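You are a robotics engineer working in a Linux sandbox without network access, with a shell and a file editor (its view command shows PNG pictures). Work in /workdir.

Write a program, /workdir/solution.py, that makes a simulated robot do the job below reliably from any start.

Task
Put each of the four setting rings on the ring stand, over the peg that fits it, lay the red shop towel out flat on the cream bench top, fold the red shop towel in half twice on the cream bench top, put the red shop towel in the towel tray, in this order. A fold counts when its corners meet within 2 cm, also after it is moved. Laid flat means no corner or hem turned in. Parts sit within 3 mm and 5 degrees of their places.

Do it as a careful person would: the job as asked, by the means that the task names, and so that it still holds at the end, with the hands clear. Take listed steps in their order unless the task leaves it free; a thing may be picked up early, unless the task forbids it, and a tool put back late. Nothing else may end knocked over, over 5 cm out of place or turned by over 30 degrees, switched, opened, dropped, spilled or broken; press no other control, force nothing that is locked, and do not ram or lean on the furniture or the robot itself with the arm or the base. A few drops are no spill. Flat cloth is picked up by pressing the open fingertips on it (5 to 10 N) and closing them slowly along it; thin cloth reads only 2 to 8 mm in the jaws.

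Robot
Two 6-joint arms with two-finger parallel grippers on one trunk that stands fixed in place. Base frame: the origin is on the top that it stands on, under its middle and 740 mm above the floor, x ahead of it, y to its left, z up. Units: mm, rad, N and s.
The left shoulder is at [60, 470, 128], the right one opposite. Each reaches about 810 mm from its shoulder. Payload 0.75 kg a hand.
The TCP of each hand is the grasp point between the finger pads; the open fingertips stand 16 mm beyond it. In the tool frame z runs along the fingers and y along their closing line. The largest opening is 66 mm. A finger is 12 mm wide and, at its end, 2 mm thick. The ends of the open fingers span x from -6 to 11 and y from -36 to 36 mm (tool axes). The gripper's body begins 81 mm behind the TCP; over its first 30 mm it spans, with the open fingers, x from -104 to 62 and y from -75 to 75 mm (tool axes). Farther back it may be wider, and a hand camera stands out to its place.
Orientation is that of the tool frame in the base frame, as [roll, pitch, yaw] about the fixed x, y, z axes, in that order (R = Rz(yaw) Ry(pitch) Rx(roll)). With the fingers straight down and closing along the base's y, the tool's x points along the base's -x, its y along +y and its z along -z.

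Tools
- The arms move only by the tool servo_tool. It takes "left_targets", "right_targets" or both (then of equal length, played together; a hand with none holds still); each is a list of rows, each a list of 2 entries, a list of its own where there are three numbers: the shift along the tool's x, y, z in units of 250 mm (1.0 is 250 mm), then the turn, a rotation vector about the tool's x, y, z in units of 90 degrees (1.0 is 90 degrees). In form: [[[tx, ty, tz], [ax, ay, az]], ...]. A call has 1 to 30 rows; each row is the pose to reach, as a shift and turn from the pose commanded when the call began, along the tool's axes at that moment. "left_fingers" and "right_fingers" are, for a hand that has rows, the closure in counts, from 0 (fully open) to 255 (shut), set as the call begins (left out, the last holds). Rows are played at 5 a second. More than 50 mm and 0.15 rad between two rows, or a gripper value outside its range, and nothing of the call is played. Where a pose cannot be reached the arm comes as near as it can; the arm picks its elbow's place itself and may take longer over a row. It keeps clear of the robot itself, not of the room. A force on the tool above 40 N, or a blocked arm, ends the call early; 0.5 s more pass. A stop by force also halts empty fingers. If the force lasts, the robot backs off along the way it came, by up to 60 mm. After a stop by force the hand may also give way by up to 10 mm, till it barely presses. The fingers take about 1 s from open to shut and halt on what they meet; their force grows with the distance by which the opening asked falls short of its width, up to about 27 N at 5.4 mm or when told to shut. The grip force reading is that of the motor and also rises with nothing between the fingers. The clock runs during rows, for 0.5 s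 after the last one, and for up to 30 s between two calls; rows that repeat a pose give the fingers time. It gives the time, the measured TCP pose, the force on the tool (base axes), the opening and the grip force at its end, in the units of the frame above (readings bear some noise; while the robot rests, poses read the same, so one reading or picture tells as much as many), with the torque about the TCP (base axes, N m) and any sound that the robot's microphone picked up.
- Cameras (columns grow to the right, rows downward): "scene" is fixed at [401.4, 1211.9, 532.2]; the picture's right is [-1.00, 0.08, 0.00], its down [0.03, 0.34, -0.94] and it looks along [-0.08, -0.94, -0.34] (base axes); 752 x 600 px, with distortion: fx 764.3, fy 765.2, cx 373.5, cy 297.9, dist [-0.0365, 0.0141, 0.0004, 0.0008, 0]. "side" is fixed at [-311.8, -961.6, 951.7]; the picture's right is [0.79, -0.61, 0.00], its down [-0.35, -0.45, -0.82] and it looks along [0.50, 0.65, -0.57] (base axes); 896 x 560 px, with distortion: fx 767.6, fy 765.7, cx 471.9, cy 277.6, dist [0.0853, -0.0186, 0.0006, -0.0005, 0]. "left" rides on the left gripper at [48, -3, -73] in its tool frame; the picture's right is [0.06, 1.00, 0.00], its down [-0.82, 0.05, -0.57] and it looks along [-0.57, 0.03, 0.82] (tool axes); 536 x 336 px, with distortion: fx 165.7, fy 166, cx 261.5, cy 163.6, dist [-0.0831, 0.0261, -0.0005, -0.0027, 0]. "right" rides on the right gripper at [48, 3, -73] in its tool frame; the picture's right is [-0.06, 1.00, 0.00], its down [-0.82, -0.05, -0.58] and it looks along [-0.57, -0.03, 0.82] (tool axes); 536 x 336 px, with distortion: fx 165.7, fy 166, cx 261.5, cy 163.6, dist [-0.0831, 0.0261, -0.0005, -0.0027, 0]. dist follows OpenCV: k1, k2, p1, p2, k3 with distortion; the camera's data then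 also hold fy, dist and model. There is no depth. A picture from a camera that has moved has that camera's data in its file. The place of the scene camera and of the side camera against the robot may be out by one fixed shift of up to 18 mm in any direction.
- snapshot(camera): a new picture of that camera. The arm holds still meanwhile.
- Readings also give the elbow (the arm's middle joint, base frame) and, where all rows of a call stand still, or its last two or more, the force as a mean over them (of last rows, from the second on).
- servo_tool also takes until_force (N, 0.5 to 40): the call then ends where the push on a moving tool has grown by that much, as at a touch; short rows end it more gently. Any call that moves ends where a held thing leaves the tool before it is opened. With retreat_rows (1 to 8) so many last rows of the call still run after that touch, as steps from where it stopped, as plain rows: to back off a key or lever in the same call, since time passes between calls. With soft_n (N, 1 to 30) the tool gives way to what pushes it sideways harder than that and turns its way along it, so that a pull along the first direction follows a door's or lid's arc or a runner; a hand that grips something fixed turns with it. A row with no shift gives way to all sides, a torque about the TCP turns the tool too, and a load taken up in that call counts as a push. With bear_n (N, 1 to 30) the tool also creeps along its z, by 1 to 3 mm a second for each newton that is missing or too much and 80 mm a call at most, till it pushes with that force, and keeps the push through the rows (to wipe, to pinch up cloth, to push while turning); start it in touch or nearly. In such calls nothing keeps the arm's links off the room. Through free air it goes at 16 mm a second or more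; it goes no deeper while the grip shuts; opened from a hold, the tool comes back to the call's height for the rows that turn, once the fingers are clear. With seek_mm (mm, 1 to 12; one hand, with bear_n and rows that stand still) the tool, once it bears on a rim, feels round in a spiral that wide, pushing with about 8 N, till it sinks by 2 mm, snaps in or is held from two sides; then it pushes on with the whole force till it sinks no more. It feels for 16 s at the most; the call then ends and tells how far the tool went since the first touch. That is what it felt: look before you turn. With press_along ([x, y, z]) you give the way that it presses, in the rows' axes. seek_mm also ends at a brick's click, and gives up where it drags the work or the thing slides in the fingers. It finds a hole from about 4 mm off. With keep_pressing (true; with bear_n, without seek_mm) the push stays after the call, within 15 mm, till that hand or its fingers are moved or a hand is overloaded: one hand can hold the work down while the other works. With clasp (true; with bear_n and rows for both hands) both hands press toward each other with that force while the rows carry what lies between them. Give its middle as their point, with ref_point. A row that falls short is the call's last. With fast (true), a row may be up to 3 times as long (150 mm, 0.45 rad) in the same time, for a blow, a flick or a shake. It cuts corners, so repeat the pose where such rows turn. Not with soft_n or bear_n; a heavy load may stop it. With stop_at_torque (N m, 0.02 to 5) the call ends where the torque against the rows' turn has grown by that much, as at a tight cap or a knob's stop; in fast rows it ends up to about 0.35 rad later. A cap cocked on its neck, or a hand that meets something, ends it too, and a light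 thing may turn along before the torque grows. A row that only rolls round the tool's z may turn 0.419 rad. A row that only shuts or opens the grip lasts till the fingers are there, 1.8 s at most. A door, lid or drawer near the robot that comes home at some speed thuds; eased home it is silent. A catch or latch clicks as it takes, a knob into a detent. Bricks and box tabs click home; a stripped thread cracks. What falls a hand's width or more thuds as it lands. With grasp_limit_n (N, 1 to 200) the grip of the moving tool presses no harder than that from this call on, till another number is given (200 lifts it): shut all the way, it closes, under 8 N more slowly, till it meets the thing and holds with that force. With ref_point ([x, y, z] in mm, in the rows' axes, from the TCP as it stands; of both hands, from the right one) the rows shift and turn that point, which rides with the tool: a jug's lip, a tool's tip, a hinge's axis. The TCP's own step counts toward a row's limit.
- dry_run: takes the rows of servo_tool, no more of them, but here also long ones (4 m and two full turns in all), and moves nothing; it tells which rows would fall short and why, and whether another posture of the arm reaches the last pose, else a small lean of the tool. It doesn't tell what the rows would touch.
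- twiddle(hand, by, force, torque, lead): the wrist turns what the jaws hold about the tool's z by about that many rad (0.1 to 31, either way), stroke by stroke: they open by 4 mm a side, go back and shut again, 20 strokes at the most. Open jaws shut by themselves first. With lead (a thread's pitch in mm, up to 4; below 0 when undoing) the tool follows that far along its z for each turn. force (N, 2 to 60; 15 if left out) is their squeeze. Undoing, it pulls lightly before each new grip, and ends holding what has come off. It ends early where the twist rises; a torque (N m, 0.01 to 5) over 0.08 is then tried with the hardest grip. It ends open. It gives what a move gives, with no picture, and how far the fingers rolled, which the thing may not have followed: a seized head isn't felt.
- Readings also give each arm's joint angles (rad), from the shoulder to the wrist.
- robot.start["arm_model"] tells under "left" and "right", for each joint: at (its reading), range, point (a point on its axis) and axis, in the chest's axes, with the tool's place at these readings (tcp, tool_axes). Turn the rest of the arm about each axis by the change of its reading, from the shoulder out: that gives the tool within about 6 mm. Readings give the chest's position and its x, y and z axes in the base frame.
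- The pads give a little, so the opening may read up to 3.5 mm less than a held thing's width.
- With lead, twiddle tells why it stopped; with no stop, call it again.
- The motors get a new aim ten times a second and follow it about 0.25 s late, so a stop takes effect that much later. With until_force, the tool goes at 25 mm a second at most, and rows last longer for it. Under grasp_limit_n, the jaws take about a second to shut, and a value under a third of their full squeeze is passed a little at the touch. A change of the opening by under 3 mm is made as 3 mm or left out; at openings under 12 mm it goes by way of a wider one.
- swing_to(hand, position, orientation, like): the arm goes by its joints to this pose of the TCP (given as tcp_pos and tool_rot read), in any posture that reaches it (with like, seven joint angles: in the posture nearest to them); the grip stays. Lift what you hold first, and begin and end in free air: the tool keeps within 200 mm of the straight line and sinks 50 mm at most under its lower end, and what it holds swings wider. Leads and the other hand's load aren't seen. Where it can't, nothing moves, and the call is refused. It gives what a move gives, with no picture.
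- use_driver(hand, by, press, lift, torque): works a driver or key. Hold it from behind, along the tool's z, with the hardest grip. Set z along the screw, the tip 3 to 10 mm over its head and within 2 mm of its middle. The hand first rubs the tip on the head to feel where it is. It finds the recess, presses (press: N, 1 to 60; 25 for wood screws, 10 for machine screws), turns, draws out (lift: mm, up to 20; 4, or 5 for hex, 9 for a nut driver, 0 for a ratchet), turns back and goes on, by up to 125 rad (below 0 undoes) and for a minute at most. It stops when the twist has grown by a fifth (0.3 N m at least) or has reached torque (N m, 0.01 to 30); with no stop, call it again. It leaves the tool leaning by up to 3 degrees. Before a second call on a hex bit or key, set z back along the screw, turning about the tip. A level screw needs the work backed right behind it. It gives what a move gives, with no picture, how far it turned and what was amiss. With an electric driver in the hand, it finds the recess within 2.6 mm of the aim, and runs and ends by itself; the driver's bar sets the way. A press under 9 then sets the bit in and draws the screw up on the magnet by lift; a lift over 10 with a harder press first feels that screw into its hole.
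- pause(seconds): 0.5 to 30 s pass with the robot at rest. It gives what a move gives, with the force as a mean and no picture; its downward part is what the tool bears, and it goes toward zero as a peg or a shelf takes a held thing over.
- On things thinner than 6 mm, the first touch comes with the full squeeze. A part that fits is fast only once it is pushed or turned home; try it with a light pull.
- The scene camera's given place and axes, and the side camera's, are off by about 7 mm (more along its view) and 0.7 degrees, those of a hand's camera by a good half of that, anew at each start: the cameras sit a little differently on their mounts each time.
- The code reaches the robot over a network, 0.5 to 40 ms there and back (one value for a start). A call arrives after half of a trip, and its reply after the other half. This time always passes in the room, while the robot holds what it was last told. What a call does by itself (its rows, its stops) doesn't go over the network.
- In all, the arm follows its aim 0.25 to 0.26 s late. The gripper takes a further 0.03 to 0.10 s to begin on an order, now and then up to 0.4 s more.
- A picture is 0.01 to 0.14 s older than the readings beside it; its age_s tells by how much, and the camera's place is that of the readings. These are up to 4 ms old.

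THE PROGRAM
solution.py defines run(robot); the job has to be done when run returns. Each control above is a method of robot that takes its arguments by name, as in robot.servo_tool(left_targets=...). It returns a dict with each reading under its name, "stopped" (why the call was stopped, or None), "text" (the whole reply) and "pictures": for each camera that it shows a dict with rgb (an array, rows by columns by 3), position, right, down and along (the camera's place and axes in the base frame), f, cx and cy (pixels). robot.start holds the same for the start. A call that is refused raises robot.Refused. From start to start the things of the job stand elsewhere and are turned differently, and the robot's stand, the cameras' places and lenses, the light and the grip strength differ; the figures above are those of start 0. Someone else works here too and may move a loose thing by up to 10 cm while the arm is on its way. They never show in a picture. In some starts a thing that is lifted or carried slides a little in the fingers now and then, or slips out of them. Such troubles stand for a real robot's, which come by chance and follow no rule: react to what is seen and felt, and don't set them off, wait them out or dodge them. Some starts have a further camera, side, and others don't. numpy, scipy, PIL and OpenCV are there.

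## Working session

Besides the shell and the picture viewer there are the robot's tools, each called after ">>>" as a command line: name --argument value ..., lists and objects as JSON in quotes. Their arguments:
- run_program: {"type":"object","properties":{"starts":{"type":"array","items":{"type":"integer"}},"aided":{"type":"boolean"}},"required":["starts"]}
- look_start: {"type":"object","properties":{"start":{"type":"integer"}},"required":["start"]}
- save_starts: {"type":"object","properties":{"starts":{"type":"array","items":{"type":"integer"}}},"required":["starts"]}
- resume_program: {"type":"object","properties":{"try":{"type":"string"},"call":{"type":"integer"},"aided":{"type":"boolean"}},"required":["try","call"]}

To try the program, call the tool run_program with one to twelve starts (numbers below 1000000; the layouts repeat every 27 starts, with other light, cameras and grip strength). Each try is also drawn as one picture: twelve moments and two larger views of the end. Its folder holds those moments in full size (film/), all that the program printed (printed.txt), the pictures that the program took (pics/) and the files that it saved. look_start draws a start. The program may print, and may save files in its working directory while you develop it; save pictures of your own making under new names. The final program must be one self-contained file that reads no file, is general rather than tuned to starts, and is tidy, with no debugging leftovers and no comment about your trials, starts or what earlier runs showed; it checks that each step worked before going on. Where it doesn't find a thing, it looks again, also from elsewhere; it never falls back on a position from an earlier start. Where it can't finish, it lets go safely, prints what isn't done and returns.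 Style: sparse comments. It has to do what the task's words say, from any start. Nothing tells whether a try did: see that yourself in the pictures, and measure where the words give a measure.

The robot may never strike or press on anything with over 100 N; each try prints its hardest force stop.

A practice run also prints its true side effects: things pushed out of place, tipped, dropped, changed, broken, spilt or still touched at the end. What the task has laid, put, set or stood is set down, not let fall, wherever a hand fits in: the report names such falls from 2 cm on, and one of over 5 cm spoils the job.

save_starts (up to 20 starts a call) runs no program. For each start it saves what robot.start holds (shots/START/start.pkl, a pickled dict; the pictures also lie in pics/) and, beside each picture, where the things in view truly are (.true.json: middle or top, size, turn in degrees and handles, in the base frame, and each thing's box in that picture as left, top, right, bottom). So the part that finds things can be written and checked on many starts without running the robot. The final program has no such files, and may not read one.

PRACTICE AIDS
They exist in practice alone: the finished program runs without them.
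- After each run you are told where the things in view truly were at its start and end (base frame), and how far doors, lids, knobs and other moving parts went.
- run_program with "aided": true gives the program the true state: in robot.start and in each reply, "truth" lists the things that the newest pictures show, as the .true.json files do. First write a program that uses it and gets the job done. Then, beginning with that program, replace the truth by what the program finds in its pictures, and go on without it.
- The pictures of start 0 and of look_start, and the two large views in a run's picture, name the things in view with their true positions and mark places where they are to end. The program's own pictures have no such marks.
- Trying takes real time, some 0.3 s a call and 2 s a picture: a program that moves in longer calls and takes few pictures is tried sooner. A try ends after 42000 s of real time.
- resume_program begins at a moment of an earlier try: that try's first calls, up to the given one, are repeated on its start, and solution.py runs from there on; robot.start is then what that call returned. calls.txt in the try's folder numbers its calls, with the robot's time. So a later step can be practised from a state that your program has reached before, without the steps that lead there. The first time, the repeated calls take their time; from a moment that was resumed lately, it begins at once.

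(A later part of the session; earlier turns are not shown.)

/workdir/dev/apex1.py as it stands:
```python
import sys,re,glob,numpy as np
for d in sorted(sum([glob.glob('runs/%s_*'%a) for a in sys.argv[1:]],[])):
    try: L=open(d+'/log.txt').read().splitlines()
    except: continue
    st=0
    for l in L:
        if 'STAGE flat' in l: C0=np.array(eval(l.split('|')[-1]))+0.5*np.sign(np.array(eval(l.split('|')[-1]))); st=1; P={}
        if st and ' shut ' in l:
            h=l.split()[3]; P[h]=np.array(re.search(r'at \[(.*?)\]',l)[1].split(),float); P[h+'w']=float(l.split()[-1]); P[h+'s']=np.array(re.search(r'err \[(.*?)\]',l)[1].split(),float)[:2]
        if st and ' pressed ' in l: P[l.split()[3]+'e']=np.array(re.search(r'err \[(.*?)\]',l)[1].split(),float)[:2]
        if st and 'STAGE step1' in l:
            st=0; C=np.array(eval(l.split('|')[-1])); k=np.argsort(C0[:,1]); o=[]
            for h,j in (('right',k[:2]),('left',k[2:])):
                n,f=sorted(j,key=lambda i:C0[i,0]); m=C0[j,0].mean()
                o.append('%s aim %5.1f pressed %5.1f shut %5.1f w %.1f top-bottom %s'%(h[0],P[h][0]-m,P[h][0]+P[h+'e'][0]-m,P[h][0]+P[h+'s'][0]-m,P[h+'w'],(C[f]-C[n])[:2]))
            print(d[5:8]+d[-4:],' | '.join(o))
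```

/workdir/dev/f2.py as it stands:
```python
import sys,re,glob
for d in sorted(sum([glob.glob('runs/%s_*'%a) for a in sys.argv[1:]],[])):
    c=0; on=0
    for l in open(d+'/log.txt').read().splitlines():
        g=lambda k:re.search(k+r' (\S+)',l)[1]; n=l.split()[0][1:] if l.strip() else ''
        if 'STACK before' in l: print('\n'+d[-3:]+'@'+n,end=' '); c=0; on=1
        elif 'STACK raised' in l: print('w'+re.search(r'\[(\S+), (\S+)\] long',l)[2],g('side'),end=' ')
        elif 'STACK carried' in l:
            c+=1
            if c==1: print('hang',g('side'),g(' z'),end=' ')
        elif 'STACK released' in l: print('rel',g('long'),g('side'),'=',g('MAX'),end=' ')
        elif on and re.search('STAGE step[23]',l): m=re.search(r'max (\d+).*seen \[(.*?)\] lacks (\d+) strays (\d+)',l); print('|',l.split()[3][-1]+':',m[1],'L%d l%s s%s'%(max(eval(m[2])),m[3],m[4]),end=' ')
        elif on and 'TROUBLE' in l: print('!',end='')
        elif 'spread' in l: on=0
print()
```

>>> run_program --starts '[415,418,426,442,445,453,469,472,480,496,499,507]' --aided true

```text
start 415: the program ran to its end; ended at 934 s after 542 calls; force stops 0; side effects: none; picture: runs/146_start415/film.png
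truly, at the start (base frame, mm): ring stand middle [523.0, 306.0, 21.0], turned 7.0 degrees; tiny setting ring middle [628.0, -235.0, 8.0], turned -108.0 degrees; small setting ring middle [564.0, -315.0, 8.0], turned 28.0 degrees; middle setting ring middle [498.0, -215.0, 8.0], turned 88.0 degrees; large setting ring middle [581.0, -113.0, 8.0], turned 62.0 degrees; red shop towel middle [303.0, 429.0, 20.0], its own corners [[286.0, 424.0, 1.0], [237.0, 378.0, 16.0], [253.0, 390.0, 19.0], [338.0, 532.0, 1.0]], 22% lying open; cream bench top top [335.0, 30.0, 0.0], turned -90.0 degrees; towel tray top [320.0, -320.0, 4.0], turned -90.0 degrees; towel tray middle [320.0, -320.0, 15.0], turned -90.0 degrees
truly, at the end (base frame, mm): ring stand middle [523.0, 306.0, 21.0], turned 7.0 degrees; tiny setting ring middle [628.0, -235.0, 8.0], turned -108.0 degrees; small setting ring middle [564.0, -315.0, 8.0], turned 28.0 degrees; middle setting ring middle [498.0, -215.0, 8.0], turned 88.0 degrees; large setting ring middle [586.0, -114.0, 8.0], turned 59.0 degrees; red shop towel middle [432.0, 49.0, 7.0], its own corners [[455.0, 239.0, 1.0], [422.0, 176.0, 1.0], [418.0, -138.0, 1.0], [272.0, -13.0, 3.0]], 50% lying open; cream bench top top [335.0, 30.0, 0.0], turned -90.0 degrees; towel tray top [320.0, -320.0, 4.0], turned -90.0 degrees; towel tray middle [320.0, -320.0, 15.0], turned -90.0 degrees

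start 418: the program ran to its end; ended at 992 s after 577 calls; force stops 0; side effects: none; picture: runs/146_start418/film.png
truly, at the start (base frame, mm): ring stand middle [579.0, 304.0, 21.0], turned -146.0 degrees; tiny setting ring middle [404.0, -546.0, 8.0], turned -106.0 degrees; small setting ring middle [540.0, -369.0, 8.0], turned -37.0 degrees; middle setting ring middle [526.0, -223.0, 8.0], turned -151.0 degrees; large setting ring middle [652.0, -296.0, 8.0], turned -109.0 degrees; red shop towel middle [265.0, 337.0, 17.0], its own corners [[238.0, 333.0, 1.0], [201.0, 272.0, 7.0], [188.0, 291.0, 29.0], [381.0, 425.0, 1.0]], 24% lying open; cream bench top top [335.0, 30.0, 0.0], turned -90.0 degrees; towel tray top [320.0, -320.0, 4.0], turned -90.0 degrees; towel tray middle [320.0, -320.0, 15.0], turned -90.0 degrees
truly, at the end (base frame, mm): ring stand middle [579.0, 304.0, 21.0], turned -146.0 degrees; tiny setting ring middle [404.0, -546.0, 8.0], turned -106.0 degrees; small setting ring middle [540.0, -369.0, 8.0], turned -37.0 degrees; middle setting ring middle [526.0, -223.0, 8.0], turned -151.0 degrees; large setting ring middle [652.0, -296.0, 8.0], turned -109.0 degrees; red shop towel middle [472.0, 73.0, 15.0], its own corners [[379.0, 46.0, 1.0], [435.0, 49.0, 1.0], [384.0, 42.0, 1.0], [386.0, 54.0, 5.0]], 20% lying open; cream bench top top [335.0, 30.0, 0.0], turned -90.0 degrees; towel tray top [320.0, -320.0, 4.0], turned -90.0 degrees; towel tray middle [320.0, -320.0, 15.0], turned -90.0 degrees

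start 426: the program ran to its end; ended at 938 s after 563 calls; force stops 0; side effects: none; picture: runs/146_start426/film.png
truly, at the start (base frame, mm): ring stand middle [521.0, 284.0, 21.0], turned -60.0 degrees; tiny setting ring middle [607.0, 20.0, 8.0], turned -121.0 degrees; small setting ring middle [561.0, -173.0, 8.0], turned 176.0 degrees; middle setting ring middle [539.0, -286.0, 8.0], turned 64.0 degrees; large setting ring middle [554.0, -81.0, 8.0], turned -105.0 degrees; red shop towel middle [285.0, 348.0, 17.0], its own corners [[264.0, 345.0, 1.0], [212.0, 300.0, 18.0], [229.0, 296.0, 18.0], [356.0, 419.0, 1.0]], 26% lying open; cream bench top top [335.0, 30.0, 0.0], turned -90.0 degrees; towel tray top [320.0, -320.0, 4.0], turned -90.0 degrees; towel tray middle [320.0, -320.0, 15.0], turned -90.0 degrees
truly, at the end (base frame, mm): ring stand middle [536.0, 288.0, 21.0], turned -54.0 degrees; tiny setting ring middle [607.0, 20.0, 8.0], turned -121.0 degrees; small setting ring middle [561.0, -173.0, 8.0], turned 176.0 degrees; middle setting ring middle [539.0, -286.0, 8.0], turned 64.0 degrees; large setting ring middle [589.0, -71.0, 8.0], turned -95.0 degrees; red shop towel middle [410.0, 36.0, 2.0], its own corners [[260.0, 197.0, 9.0], [290.0, -84.0, 1.0], [551.0, -126.0, 4.0], [563.0, 176.0, 1.0]], 96% lying open; cream bench top top [335.0, 30.0, 0.0], turned -90.0 degrees; towel tray top [320.0, -320.0, 4.0], turned -90.0 degrees; towel tray middle [320.0, -320.0, 15.0], turned -90.0 degrees

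start 442: the program ran to its end; ended at 917 s after 591 calls; force stops 0; side effects: none; picture: runs/146_start442/film.png
truly, at the start (base frame, mm): ring stand middle [523.0, 306.0, 21.0], turned 7.0 degrees; tiny setting ring middle [628.0, -235.0, 8.0], turned -108.0 degrees; small setting ring middle [564.0, -315.0, 8.0], turned 28.0 degrees; middle setting ring middle [498.0, -215.0, 8.0], turned 88.0 degrees; large setting ring middle [581.0, -113.0, 8.0], turned 62.0 degrees; red shop towel middle [303.0, 429.0, 20.0], its own corners [[286.0, 424.0, 1.0], [237.0, 378.0, 16.0], [253.0, 390.0, 19.0], [338.0, 532.0, 1.0]], 22% lying open; cream bench top top [335.0, 30.0, 0.0], turned -90.0 degrees; towel tray top [320.0, -320.0, 4.0], turned -90.0 degrees; towel tray middle [320.0, -320.0, 15.0], turned -90.0 degrees
truly, at the end (base frame, mm): ring stand middle [523.0, 306.0, 21.0], turned 7.0 degrees; tiny setting ring middle [628.0, -235.0, 8.0], turned -108.0 degrees; small setting ring middle [564.0, -315.0, 8.0], turned 28.0 degrees; middle setting ring middle [498.0, -215.0, 8.0], turned 88.0 degrees; large setting ring middle [593.0, -115.0, 8.0], turned 64.0 degrees; red shop towel middle [400.0, 41.0, 3.0], its own corners [[252.0, 196.0, 1.0], [489.0, 192.0, 3.0], [494.0, -109.0, 23.0], [262.0, -113.0, 8.0]], 86% lying open; cream bench top top [335.0, 30.0, 0.0], turned -90.0 degrees; towel tray top [320.0, -320.0, 4.0], turned -90.0 degrees; towel tray middle [320.0, -320.0, 15.0], turned -90.0 degrees

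start 445: the program ran to its end; ended at 961 s after 629 calls; force stops 0; side effects: none; picture: runs/146_start445/film.png
truly, at the start (base frame, mm): ring stand middle [579.0, 304.0, 21.0], turned -146.0 degrees; tiny setting ring middle [404.0, -546.0, 8.0], turned -106.0 degrees; small setting ring middle [540.0, -369.0, 8.0], turned -37.0 degrees; middle setting ring middle [526.0, -223.0, 8.0], turned -151.0 degrees; large setting ring middle [652.0, -296.0, 8.0], turned -109.0 degrees; red shop towel middle [265.0, 337.0, 17.0], its own corners [[238.0, 333.0, 1.0], [201.0, 272.0, 7.0], [188.0, 291.0, 29.0], [381.0, 425.0, 1.0]], 24% lying open; cream bench top top [335.0, 30.0, 0.0], turned -90.0 degrees; towel tray top [320.0, -320.0, 4.0], turned -90.0 degrees; towel tray middle [320.0, -320.0, 15.0], turned -90.0 degrees
truly, at the end (base frame, mm): ring stand middle [579.0, 304.0, 21.0], turned -146.0 degrees; tiny setting ring middle [404.0, -546.0, 8.0], turned -106.0 degrees; small setting ring middle [540.0, -369.0, 8.0], turned -37.0 degrees; middle setting ring middle [526.0, -223.0, 8.0], turned -151.0 degrees; large setting ring middle [652.0, -296.0, 8.0], turned -109.0 degrees; red shop towel middle [428.0, 30.0, 5.0], its own corners [[468.0, 247.0, 1.0], [291.0, 10.0, 16.0], [477.0, -160.0, 8.0], [305.0, 4.0, 7.0]], 52% lying open; cream bench top top [335.0, 30.0, 0.0], turned -90.0 degrees; towel tray top [320.0, -320.0, 4.0], turned -90.0 degrees; towel tray middle [320.0, -320.0, 15.0], turned -90.0 degrees

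start 453: the program ran to its end; ended at 935 s after 592 calls; force stops 0; side effects: none; picture: runs/146_start453/film.png
truly, at the start (base frame, mm): ring stand middle [521.0, 284.0, 21.0], turned -60.0 degrees; tiny setting ring middle [607.0, 20.0, 8.0], turned -121.0 degrees; small setting ring middle [561.0, -173.0, 8.0], turned 176.0 degrees; middle setting ring middle [539.0, -287.0, 8.0], turned 64.0 degrees; large setting ring middle [554.0, -81.0, 8.0], turned -105.0 degrees; red shop towel middle [285.0, 348.0, 17.0], its own corners [[265.0, 345.0, 1.0], [212.0, 300.0, 18.0], [229.0, 296.0, 18.0], [356.0, 419.0, 1.0]], 26% lying open; cream bench top top [335.0, 30.0, 0.0], turned -90.0 degrees; towel tray top [320.0, -320.0, 4.0], turned -90.0 degrees; towel tray middle [320.0, -320.0, 15.0], turned -90.0 degrees
truly, at the end (base frame, mm): ring stand middle [538.0, 287.0, 21.0], turned -52.0 degrees; tiny setting ring middle [607.0, 20.0, 8.0], turned -121.0 degrees; small setting ring middle [561.0, -173.0, 8.0], turned 176.0 degrees; middle setting ring middle [539.0, -287.0, 8.0], turned 64.0 degrees; large setting ring middle [598.0, -82.0, 8.0], turned -117.0 degrees; red shop towel middle [258.0, 36.0, 3.0], its own corners [[160.0, 230.0, 2.0], [445.0, 131.0, 4.0], [347.0, -161.0, 9.0], [192.0, -45.0, 2.0]], 85% lying open; cream bench top top [335.0, 30.0, 0.0], turned -90.0 degrees; towel tray top [320.0, -320.0, 4.0], turned -90.0 degrees; towel tray middle [320.0, -320.0, 15.0], turned -90.0 degrees

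start 469: the program ran to its end; ended at 925 s after 564 calls; force stops 0; side effects: none; picture: runs/146_start469/film.png
truly, at the start (base frame, mm): ring stand middle [523.0, 306.0, 21.0], turned 7.0 degrees; tiny setting ring middle [628.0, -235.0, 8.0], turned -108.0 degrees; small setting ring middle [564.0, -315.0, 8.0], turned 28.0 degrees; middle setting ring middle [498.0, -215.0, 8.0], turned 88.0 degrees; large setting ring middle [581.0, -113.0, 8.0], turned 62.0 degrees; red shop towel middle [303.0, 429.0, 20.0], its own corners [[286.0, 424.0, 1.0], [237.0, 378.0, 16.0], [253.0, 390.0, 19.0], [338.0, 532.0, 1.0]], 22% lying open; cream bench top top [335.0, 30.0, 0.0], turned -90.0 degrees; towel tray top [320.0, -320.0, 4.0], turned -90.0 degrees; towel tray middle [320.0, -320.0, 15.0], turned -90.0 degrees
truly, at the end (base frame, mm): ring stand middle [523.0, 306.0, 21.0], turned 7.0 degrees; tiny setting ring middle [628.0, -235.0, 8.0], turned -108.0 degrees; small setting ring middle [564.0, -315.0, 8.0], turned 28.0 degrees; middle setting ring middle [498.0, -215.0, 8.0], turned 88.0 degrees; large setting ring middle [595.0, -116.0, 8.0], turned 63.0 degrees; red shop towel middle [445.0, 13.0, 4.0], its own corners [[450.0, 225.0, 1.0], [305.0, 31.0, 15.0], [514.0, -195.0, 4.0], [322.0, -53.0, 1.0]], 52% lying open; cream bench top top [335.0, 30.0, 0.0], turned -90.0 degrees; towel tray top [320.0, -320.0, 4.0], turned -90.0 degrees; towel tray middle [320.0, -320.0, 15.0], turned -90.0 degrees

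start 472: the program ran to its end; ended at 815 s after 547 calls; force stops 0; side effects: none; picture: runs/146_start472/film.png
truly, at the start (base frame, mm): ring stand middle [579.0, 304.0, 21.0], turned -146.0 degrees; tiny setting ring middle [404.0, -546.0, 8.0], turned -106.0 degrees; small setting ring middle [540.0, -369.0, 8.0], turned -37.0 degrees; middle setting ring middle [526.0, -223.0, 8.0], turned -151.0 degrees; large setting ring middle [652.0, -296.0, 8.0], turned -109.0 degrees; red shop towel middle [265.0, 337.0, 17.0], its own corners [[238.0, 333.0, 1.0], [201.0, 272.0, 7.0], [188.0, 291.0, 29.0], [381.0, 425.0, 1.0]], 24% lying open; cream bench top top [335.0, 30.0, 0.0], turned -90.0 degrees; towel tray top [320.0, -320.0, 4.0], turned -90.0 degrees; towel tray middle [320.0, -320.0, 15.0], turned -90.0 degrees
truly, at the end (base frame, mm): ring stand middle [579.0, 304.0, 21.0], turned -146.0 degrees; tiny setting ring middle [404.0, -546.0, 8.0], turned -106.0 degrees; small setting ring middle [540.0, -369.0, 8.0], turned -37.0 degrees; middle setting ring middle [526.0, -223.0, 8.0], turned -151.0 degrees; large setting ring middle [652.0, -296.0, 8.0], turned -109.0 degrees; red shop towel middle [317.0, -335.0, 8.0], its own corners [[243.0, -259.0, 9.0], [245.0, -260.0, 7.0], [242.0, -265.0, 6.0], [245.0, -256.0, 15.0]], 26% lying open; cream bench top top [335.0, 30.0, 0.0], turned -90.0 degrees; towel tray top [320.0, -320.0, 4.0], turned -90.0 degrees; towel tray middle [320.0, -320.0, 15.0], turned -90.0 degrees

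start 480: the program ran to its end; ended at 932 s after 622 calls; force stops 0; side effects: none; picture: runs/146_start480/film.png
truly, at the start (base frame, mm): ring stand middle [521.0, 284.0, 21.0], turned -60.0 degrees; tiny setting ring middle [607.0, 20.0, 8.0], turned -121.0 degrees; small setting ring middle [561.0, -173.0, 8.0], turned 176.0 degrees; middle setting ring middle [539.0, -287.0, 8.0], turned 64.0 degrees; large setting ring middle [554.0, -81.0, 8.0], turned -105.0 degrees; red shop towel middle [285.0, 348.0, 17.0], its own corners [[265.0, 345.0, 1.0], [212.0, 300.0, 18.0], [229.0, 296.0, 18.0], [356.0, 419.0, 1.0]], 26% lying open; cream bench top top [335.0, 30.0, 0.0], turned -90.0 degrees; towel tray top [320.0, -320.0, 4.0], turned -90.0 degrees; towel tray middle [320.0, -320.0, 15.0], turned -90.0 degrees
truly, at the end (base frame, mm): ring stand middle [537.0, 288.0, 21.0], turned -54.0 degrees; tiny setting ring middle [607.0, 20.0, 8.0], turned -121.0 degrees; small setting ring middle [561.0, -173.0, 8.0], turned 176.0 degrees; middle setting ring middle [539.0, -287.0, 8.0], turned 64.0 degrees; large setting ring middle [589.0, -74.0, 8.0], turned -95.0 degrees; red shop towel middle [436.0, 44.0, 6.0], its own corners [[486.0, -154.0, 1.0], [303.0, -2.0, 3.0], [466.0, 248.0, 13.0], [302.0, 61.0, 1.0]], 50% lying open; cream bench top top [335.0, 30.0, 0.0], turned -90.0 degrees; towel tray top [320.0, -320.0, 4.0], turned -90.0 degrees; towel tray middle [320.0, -320.0, 15.0], turned -90.0 degrees

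start 496: the program ran to its end; ended at 939 s after 642 calls; force stops 0; side effects: none; picture: runs/146_start496/film.png
truly, at the start (base frame, mm): ring stand middle [523.0, 306.0, 21.0], turned 7.0 degrees; tiny setting ring middle [628.0, -235.0, 8.0], turned -108.0 degrees; small setting ring middle [564.0, -315.0, 8.0], turned 28.0 degrees; middle setting ring middle [498.0, -215.0, 8.0], turned 88.0 degrees; large setting ring middle [581.0, -113.0, 8.0], turned 62.0 degrees; red shop towel middle [303.0, 429.0, 20.0], its own corners [[286.0, 424.0, 1.0], [237.0, 378.0, 16.0], [253.0, 390.0, 19.0], [338.0, 532.0, 1.0]], 22% lying open; cream bench top top [335.0, 30.0, 0.0], turned -90.0 degrees; towel tray top [320.0, -320.0, 4.0], turned -90.0 degrees; towel tray middle [320.0, -320.0, 15.0], turned -90.0 degrees
truly, at the end (base frame, mm): ring stand middle [523.0, 306.0, 21.0], turned 7.0 degrees; tiny setting ring middle [628.0, -235.0, 8.0], turned -108.0 degrees; small setting ring middle [564.0, -315.0, 8.0], turned 28.0 degrees; middle setting ring middle [498.0, -215.0, 8.0], turned 88.0 degrees; large setting ring middle [593.0, -114.0, 8.0], turned 61.0 degrees; red shop towel middle [266.0, 28.0, 2.0], its own corners [[420.0, -131.0, 6.0], [119.0, -127.0, 1.0], [109.0, 183.0, 1.0], [414.0, 181.0, 18.0]], 98% lying open; cream bench top top [335.0, 30.0, 0.0], turned -90.0 degrees; towel tray top [320.0, -320.0, 4.0], turned -90.0 degrees; towel tray middle [320.0, -320.0, 15.0], turned -90.0 degrees

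start 499: the program ran to its end; ended at 945 s after 607 calls; force stops 0; side effects: none; picture: runs/146_start499/film.png
truly, at the start (base frame, mm): ring stand middle [579.0, 304.0, 21.0], turned -146.0 degrees; tiny setting ring middle [404.0, -546.0, 8.0], turned -106.0 degrees; small setting ring middle [540.0, -369.0, 8.0], turned -37.0 degrees; middle setting ring middle [526.0, -223.0, 8.0], turned -151.0 degrees; large setting ring middle [652.0, -296.0, 8.0], turned -109.0 degrees; red shop towel middle [265.0, 337.0, 17.0], its own corners [[238.0, 333.0, 1.0], [201.0, 272.0, 7.0], [188.0, 291.0, 29.0], [381.0, 425.0, 1.0]], 24% lying open; cream bench top top [335.0, 30.0, 0.0], turned -90.0 degrees; towel tray top [320.0, -320.0, 4.0], turned -90.0 degrees; towel tray middle [320.0, -320.0, 15.0], turned -90.0 degrees
truly, at the end (base frame, mm): ring stand middle [579.0, 304.0, 21.0], turned -146.0 degrees; tiny setting ring middle [404.0, -546.0, 8.0], turned -106.0 degrees; small setting ring middle [540.0, -369.0, 8.0], turned -37.0 degrees; middle setting ring middle [526.0, -223.0, 8.0], turned -151.0 degrees; large setting ring middle [652.0, -296.0, 8.0], turned -109.0 degrees; red shop towel middle [428.0, 24.0, 6.0], its own corners [[483.0, -161.0, 1.0], [323.0, -32.0, 1.0], [444.0, 232.0, 1.0], [289.0, 76.0, 1.0]], 50% lying open; cream bench top top [335.0, 30.0, 0.0], turned -90.0 degrees; towel tray top [320.0, -320.0, 4.0], turned -90.0 degrees; towel tray middle [320.0, -320.0, 15.0], turned -90.0 degrees

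start 507: the program ran to its end; ended at 946 s after 557 calls; force stops 0; side effects: none; picture: runs/146_start507/film.png
truly, at the start (base frame, mm): ring stand middle [521.0, 284.0, 21.0], turned -60.0 degrees; tiny setting ring middle [607.0, 20.0, 8.0], turned -121.0 degrees; small setting ring middle [561.0, -173.0, 8.0], turned 176.0 degrees; middle setting ring middle [539.0, -287.0, 8.0], turned 64.0 degrees; large setting ring middle [554.0, -81.0, 8.0], turned -105.0 degrees; red shop towel middle [285.0, 348.0, 17.0], its own corners [[265.0, 345.0, 1.0], [212.0, 300.0, 18.0], [229.0, 296.0, 18.0], [356.0, 419.0, 1.0]], 26% lying open; cream bench top top [335.0, 30.0, 0.0], turned -90.0 degrees; towel tray top [320.0, -320.0, 4.0], turned -90.0 degrees; towel tray middle [320.0, -320.0, 15.0], turned -90.0 degrees
truly, at the end (base frame, mm): ring stand middle [534.0, 286.0, 21.0], turned -55.0 degrees; tiny setting ring middle [607.0, 20.0, 8.0], turned -121.0 degrees; small setting ring middle [561.0, -173.0, 8.0], turned 176.0 degrees; middle setting ring middle [539.0, -287.0, 8.0], turned 64.0 degrees; large setting ring middle [598.0, -78.0, 8.0], turned -101.0 degrees; red shop towel middle [419.0, 36.0, 3.0], its own corners [[510.0, 194.0, 10.0], [290.0, 178.0, 32.0], [271.0, -124.0, 9.0], [512.0, -92.0, 16.0]], 84% lying open; cream bench top top [335.0, 30.0, 0.0], turned -90.0 degrees; towel tray top [320.0, -320.0, 4.0], turned -90.0 degrees; towel tray middle [320.0, -320.0, 15.0], turned -90.0 degrees
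```

```bash
cd /workdir; python3 dev/f2.py 146; python3 dev/seq.py 146; python3 dev/apex1.py 146; python3 dev/apex.py 146
```

```text
415@341 w3.8 [-4,1,3,1] hang [1,4,-3,-2] [31,23,31,40] rel [-6,2,4,0] [3,-1,-1,-1] = 10 | 2: 11 L158 l4 s4 | 3: 7 L167 l5 s4 
418@213 w3.0 [-7,-5,7,4] hang [-5,-2,8,-2] [29,24,21,37] rel [-6,-3,12,-3] [0,-8,9,0] = 23 | 2: 23 L162 l14 s17 
418@527 w3.4 [-5,2,1,3] hang [3,0,-2,-1] [33,28,36,45] rel [-7,-1,5,2] [4,-2,0,-2] = 12 | 2: 17 L161 l15 s15 
426@213 w3.3 [0,1,-1,-1] hang [0,0,0,0] [28,22,30,33] rel [-4,1,3,1] [4,-5,2,0] = 11 | 2: 12 L160 l6 s3 | 3: 12 L162 l4 s4 
442@254 w4.6 [0,2,1,-3] hang [5,2,0,-6] [31,30,41,45] rel [-4,4,1,-1] [5,1,-1,-4] = 9 | 2: 10 L159 l7 s3 | 3: 6 L161 l4 s2 
445@375 w3.7 [-5,0,3,2] hang [-2,3,2,-3] [25,21,25,35] rel [-7,1,6,1] [1,-2,3,-3] = 13 | 2: 14 L161 l7 s4 | 3: 11 L165 l5 s3 
469@354 w2.9 [-4,0,2,3] hang [3,4,1,-7] [29,21,32,44] rel [-8,3,6,-2] [-2,0,3,0] = 14 | 2: 15 L161 l6 s5 | 3: 12 L162 l5 s3 
472@213 w2.7 [-4,-4,4,5] hang [-1,-4,4,1] [30,21,24,33] rel [-8,2,5,1] [5,-6,2,0] = 15 | 2: 15 L161 l9 s5 | 3: 10 L162 l3 s2 
472@502 w4.2 [-3,-1,3,1] hang [-4,5,2,-3] [28,27,26,37] rel [-6,2,1,2] [0,2,-1,-2] = 8 | 2: 12 L158 l4 s2 | 3: 13 L163 l3 s2 
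480@264 w6.8 [5,-2,2,-5] hang [3,1,3,-6] [21,16,21,25] rel [-6,3,2,1] [3,-1,2,-4] = 10 | 2: 13 L161 l6 s4 | 3: 12 L162 l2 s2 
496@256 w5.1 [-4,0,3,2] hang [-3,1,1,1] [31,24,26,33] rel [-7,3,5,-1] [0,2,2,-3] = 12 | 2: 12 L162 l9 s6 | 3: 11 L164 l5 s3 
507@376 w3.3 [1,8,-6,-3] hang [-7,7,-4,4] [25,22,25,35] rel [-18,12,4,3] [-1,24,-13,-9] = 39 | 2: 39 L177 l23 s27 
146_start415 .23 | U139 .39 .57  | L171 t03 .88 FLIP | L195 t12 .62 | U218 .47  | L253 t03 .85 FLIP !miss .80  | L298 t12 1.0 (.1 .1 .4 .2) FLAT .53 | STEP1@341 [6,6,2,2] .26 | STEP2@369 [3,8,3,3] .27 | STEP3@386 [2,6,3,2] .26 | U458 .17 | U476 .30 redraw .31 | U514 .34 redraw .32 [542 934s] FAILED time
146_start418 .24 | U138 .45 .79  | L173 t23 1.0 (.4 .1 .1 .2) FLAT .52 | STEP1@213 [6,4,4,6] .26 | STEP2@241 [8,8,9,18] | U249 .17 redraw .18 !the towel is out of r .18 | U275 .36 .30 | U309 .20 redraw .26 | U346 .28 redraw .26 .34 | U384 .22 .57  | L419 t01 .90 FLIP | L443 t23 .84  | L467 t01 1.0 (.3 .2 .4 .1) |sq491 1.0 (.3 .2 .4 .1) FLAT .53 | STEP1@527 [3,9,9,3] .26 | STEP2@555 [12,9,7,7] | U563 .22 redraw .20 !the towel is out of r [577 992s] FAILED time
146_start426 .26 | U138 .33 .64  | L173 t23 1.0 (.4 .3 B4/10/4 .3) FLAT .52 | STEP1@213 [4,4,4,4] .26 | STEP2@241 [3,11,7,3] .27 | STEP3@258 [2,8,7,2] .26 | U330 .17 | U348 .14 redraw .22 .38 | U388 .25 redraw .33 .44 | U426 .28 .41 | U459 .35 .74  !miss .76  | L506 t01 .91 FLIP | L530 t23 .82  | L554 t01 [563 938s] FAILED time
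146_start442 .23 | U139 .36 .51  | L173 t01 .63  | L197 t03 1.0 (.3 .3 .-1 .3) |sq218 1.0 (.3 .3 .1 .3) FLAT .52 | STEP1@254 [4,4,7,7] .26 | STEP2@282 [4,8,4,4] .27 | STEP3@299 [2,5,4,2] .26 | U371 .17 | U389 .25 redraw .34 .54  | L430 t03 .99 (.3 A23/1/9 .2 A59/3/23) FLIP | L460 t03 .90  | L487 t12 .83 FLIP | L511 t03 .79  | L535 t12 .96 (.4 .3 .2 B12/12/13) FLIP | L565 t03 .89  !miss [591 917s] FAILED time
146_start445 .24 | U138 .32 .59  | L173 t23 1.0 (B15/22/10 .-0 .2 .3) FLIP | L203 t01 .93  | L227 t23 .97 (.2 .5 .2 B6/14/6) |sq251 .97 (.2 .2 .2 .2) |sq268 1.0 (.3 .3 .2 .3) |sq285 1.0 (.2 .2 .2 .3) FLIP | L311 t01 .91  | L335 t23 1.0 (.2 .2 B2/10/5 .2) FLAT .53 | STEP1@375 [5,9,9,5] .26 | STEP2@403 [4,9,4,7] .27 | STEP3@420 [4,8,4,6] .26 | U492 .19 | U509 .20 redraw .23 .57  | L553 t01 .98 (.2 A23/1/4 B27/16/9 .2) FLIP | L583 t12 .34 | U607 .39 [629 962s] FAILED time
146_start453 .26 | U138 .30 .57  | L175 t12 .96 (B15/9/-7 .2 .1 A47/1/16) FLIP !miss .99 FLIP | L219 t03 .93  | L244 t12 1.0 (B11/7/2 .1 .2 B27/15/13) FLIP | L277 t03 .93  | L301 t12 .92 FLIP | L325 t03 .93  | L349 t12 1.0 (A15/3/1 B10/12/1 .2 B26/17/14) FLIP | L382 t03 .93  | L406 t12 1.0 (.2 .2 .2 A31/1/9) FLIP | L436 t03 1.0 (.3 B8/16/3 B13/13/7 B28/13/15)  | L466 t12 1.0 (.2 .2 B11/13/8 B12/20/10) FLIP | L499 t03 .95 | U525 .51  | L559 t23 .70  | L583 t12 [592 935s] FAILED time
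146_start469 .23 | U139 .39 .54  | L171 t01 .76  | L195 t03 .86 FLIP | L219 t03 .86  | L243 t12 1.0 (.3 B8/20/9 .3 B11/5/2) FLIP | L273 t12 .85  | L297 t03 1.0 (.3 .1 .4 .3) |sq318 1.0 (.3 .1 .4 .3) FLAT .53 | STEP1@354 [10,10,3,3] .26 | STEP2@382 [5,9,7,5] .27 | STEP3@399 [5,8,4,4] .26 | U471 .20 | U488 .21 redraw .22 !the towel is out of r .21 | U516 .26 redraw .25 !the towel is out of r .25 | U542 .40 [564 925s] FAILED time
146_start472 .24 | U138 .42 .80  | L173 t23 1.0 (B12/6/4 .1 .1 .2) FLAT .52 | STEP1@213 [2,8,8,2] .26 | STEP2@241 [5,12,8,5] .27 | STEP3@321 [3,9,8,3] .26 | U393 .21 | U411 .38 .59  | L445 t01 1.0 (.2 B5/17/7 .-4 .1) |sq466 1.0 (.0 B5/12/4 .-1 .1) FLAT .53 | STEP1@502 [8,5,5,8] .26 | STEP2@530 [4,4,8,5] .27 | STEP3@547 [3,3,6,7] [547 815s] END done
146_start480 .26 | U138 .35 .63  | L173 t23 1.0 (.2 A18/2/4 .2 .3) |sq194 1.0 (.2 A15/2/1 .1 .3) |sq211 .98 (.2 .1 .2 .3) |sq228 1.0 (.2 B13/8/3 .2 .3) FLAT .52 | STEP1@264 [10,11,11,10] .26 | STEP2@292 [6,10,7,6] .27 | STEP3@309 [5,6,5,5] .26 | U381 .24 | U399 .36 .53  | L431 t23 .98 (A16/3/4 .2 A13/1/3 B30/6/5) |sq452 .94 (B9/12/6 .2 .3 B38/7/4) |sq469 .97 (.3 .2 .3 B33/7/5) |sq486 .95 (.2 .2 A13/1/3 B36/7/4) FLIP | L512 t01 .86  | L536 t23 .99 (.3 .0 .3 .3) |sq560 !a corner of the towel .99 FLIP | L573 t01 .89 | U599 .37 [622 932s] FAILED time
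146_start496 .23 | U139 .39 .51  | L172 t01 .69  | L196 t03 1.0 (.2 .6 .2 .2) |sq220 1.0 (.2 .3 .2 .2) FLAT .53 | STEP1@256 [7,7,8,8] .26 | STEP2@284 [2,10,12,2] .27 | STEP3@301 [3,4,9,3] .26 | U373 .21 | U391 .32 .56  | L425 t12 .97 (B24/13/3 B11/15/7 .2 .2) |sq446 .94 (B25/9/2 B11/16/8 .2 .2) |sq463 1.0 (.3 B1/16/7 .3 .2) |sq480 1.0 (.3 B1/16/6 .3 .1) FLAT .51 | STEP1@516 [12,12,4,4]  | L525 t12 1.0 (.4 B4/14/7 .1 .5) |sq546 1.0 (.4 B2/14/8 .1 .2) |sq563 1.0 (.2 B3/14/8 .1 .2) |sq580 1.0 (.3 B2/14/8 .2 .3) FLIP | L606 t12 .90  | L633 t03 [642 939s] FAILED time
146_start499 .24 | U138 .38 .59  !miss .59  | L190 t12 .82 FLIP !miss .85 FLIP | L228 t03 .91  | L252 t12 1.0 (.1 A28/1/10 B9/11/6 .1) FLIP | L285 t12 .94  !stopped (right hand): .77 .91  | L329 t03 1.0 (.1 B20/13/8 .3 .2) |sq353 1.0 (.2 B16/13/9 .3 .1) FLIP | L379 t12 .93  | L403 t12 1.0 (A14/2/-1 A30/1/11 .4 .1) FLIP | L436 t12 .95  | L460 t03 .96 (.1 B21/9/7 .3 .1) |sq484 .93 (.2 B24/9/8 B15/9/1 .1) FLIP | L510 t12 .98 (B5/15/2 A27/1/9 .2 B17/28/9)  | L543 t03 1.0 (B5/10/3 A26/1/8 .-1 B4/22/11) | U573 .38 [607 945s] FAILED time
146_start507 .26 | U138 .37 .50  | L173 t13 .55  | L197 t02 .57 | U220 .34 .60  | L255 t12 .98 (.-0 .3 .3 A36/1/10) FLIP | L285 t03 .99 (.0 B11/16/4 B7/14/-1 B13/7/8) |sq306 .98 (.1 B6/14/4 B0/10/4 B11/6/7) |sq323 1.0 (.2 B6/14/4 .2 .8) |sq340 .99 (.2 B5/11/4 .4 .6) FLAT .51 | STEP1@376 [13,13,10,10] .26 | STEP2@404 [10,10,24,35] | U412 .25 redraw .31 | U450 .33 | U486 .37 .60  | L518 t12 .98 (B13/12/1 A57/1/16 .2 B25/14/13) FLIP | L548 t12 [557 946s] FAILED time
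146t415 r aim  -3.0 pressed  -1.9 shut  -1.5 w 5.0 top-bottom [ 6 -2] | l aim  -5.0 pressed  -4.9 shut  -5.5 w 4.3 top-bottom [2 1]
146t418 r aim  -5.5 pressed  -5.2 shut  -4.9 w 3.0 top-bottom [ 2 -2] | l aim -10.0 pressed  -9.0 shut  -8.8 w 4.9 top-bottom [4 4]
146t418 r aim  -4.0 pressed  -2.7 shut  -2.2 w 3.4 top-bottom [ 8 -4] | l aim  -9.5 pressed  -9.9 shut -10.8 w 4.2 top-bottom [-1 -3]
146t426 r aim  -7.0 pressed  -6.7 shut  -6.7 w 2.4 top-bottom [ 0 -4] | l aim  -7.0 pressed  -7.5 shut  -7.2 w 2.4 top-bottom [ 1 -3]
146t442 r aim  -5.5 pressed  -6.1 shut  -6.0 w 5.8 top-bottom [2 0] | l aim  -3.5 pressed  -2.9 shut  -2.9 w 4.6 top-bottom [6 3]
146t445 r aim  -4.0 pressed  -5.4 shut  -6.2 w 3.1 top-bottom [5 0] | l aim  -6.5 pressed  -5.8 shut  -5.5 w 3.1 top-bottom [ 3 -3]
146t469 r aim  -2.0 pressed  -2.4 shut  -2.3 w 2.9 top-bottom [ 7 -5] | l aim  -6.0 pressed  -5.8 shut  -5.3 w 2.6 top-bottom [ 1 -2]
146t472 r aim  -5.0 pressed  -3.7 shut  -4.2 w 3.0 top-bottom [-1 -8] | l aim  -9.0 pressed  -8.7 shut  -8.3 w 2.4 top-bottom [ 1 -1]
146t472 r aim  -5.5 pressed  -5.9 shut  -6.1 w 2.4 top-bottom [ 4 -1] | l aim  -7.5 pressed  -6.1 shut  -6.0 w 4.2 top-bottom [3 1]
146t480 r aim -11.5 pressed  -9.8 shut -10.2 w 3.7 top-bottom [-7 -5] | l aim  -4.5 pressed  -3.6 shut  -3.2 w 2.4 top-bottom [10  0]
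146t496 r aim  -2.5 pressed  -2.0 shut  -2.8 w 2.7 top-bottom [ 5 -5] | l aim  -4.0 pressed  -2.9 shut  -2.2 w 2.3 top-bottom [1 1]
146t496 r aim  -3.5 pressed  -3.2 shut  -4.0 w 3.9 top-bottom [ 2 -1] | l aim  -3.0 pressed  -2.4 shut  -2.6 w 2.3 top-bottom [3 2]
146t507 r aim  -7.5 pressed  -5.7 shut  -4.9 w 6.3 top-bottom [ 6 -1] | l aim  -4.0 pressed  -2.8 shut  -3.8 w 3.9 top-bottom [-2  3]
146t472 seen -5.3 shear  1.5 | near  -4.4 (outer  -6.4 inner  -1.9) far  -1.9 | dz outer   3 inner   3 | dside outer   2 inner   8 | w 6.9 3.3
146t418 seen -2.7 shear -1.2 | near  -2.8 (outer  -4.8 inner  -1.3) far  -0.9 | dz outer  12 inner   8 | dside outer  -4 inner  -2 | w 3.4 5.3
146t507 seen -0.3 shear -3.5 | near  -2.3 (outer  -1.8 inner  -2.8) far  -2.4 | dz outer  10 inner   3 | dside outer  11 inner -11 | w 3.9 3.0
146t418 seen -4.6 shear  1.9 | near  -2.2 (outer  -1.7 inner  -2.7) far  -2.1 | dz outer   8 inner  -3 | dside outer   3 inner  10 | w 3.0 7.2
146t480 seen -4.1 shear -3.2 | near  -2.1 (outer  -3.1 inner  -0.6) far  -0.1 | dz outer   4 inner   5 | dside outer  -9 inner   2 | w 6.8 4.1
146t472 seen -3.5 shear  0.7 | near  -1.2 (outer  -1.7 inner  -0.7) far  -0.2 | dz outer   9 inner  -1 | dside outer   1 inner  -3 | w 4.2 4.2
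146t445 seen -1.6 shear  0.0 | near  -0.3 (outer  -1.3 inner   0.2) far  -0.3 | dz outer  10 inner   4 | dside outer  -1 inner  -1 | w 3.7 4.0
146t426 seen -0.7 shear -2.7 | near   0.8 (outer  -1.2 inner   2.3) far   2.4 | dz outer   5 inner   8 | dside outer   0 inner   0 | w 3.3 6.9
146t496 seen  1.0 shear -0.5 | near   1.3 (outer   0.3 inner   2.3) far   2.8 | dz outer   2 inner   2 | dside outer   4 inner   0 | w 5.1 3.9
146t469 seen  0.7 shear  1.0 | near   1.4 (outer  -0.1 inner   3.4) far   1.9 | dz outer  15 inner  11 | dside outer -10 inner  -3 | w 5.8 3.8
146t442 seen  0.7 shear  0.5 | near   2.4 (outer   3.4 inner   1.9) far   3.0 | dz outer  14 inner  11 | dside outer -11 inner  -2 | w 4.6 6.4
146t415 seen  1.7 shear -0.0 | near   2.9 (outer   2.4 inner   2.9) far   3.8 | dz outer   9 inner   8 | dside outer  -3 inner  -7 | w 4.0 3.6
```

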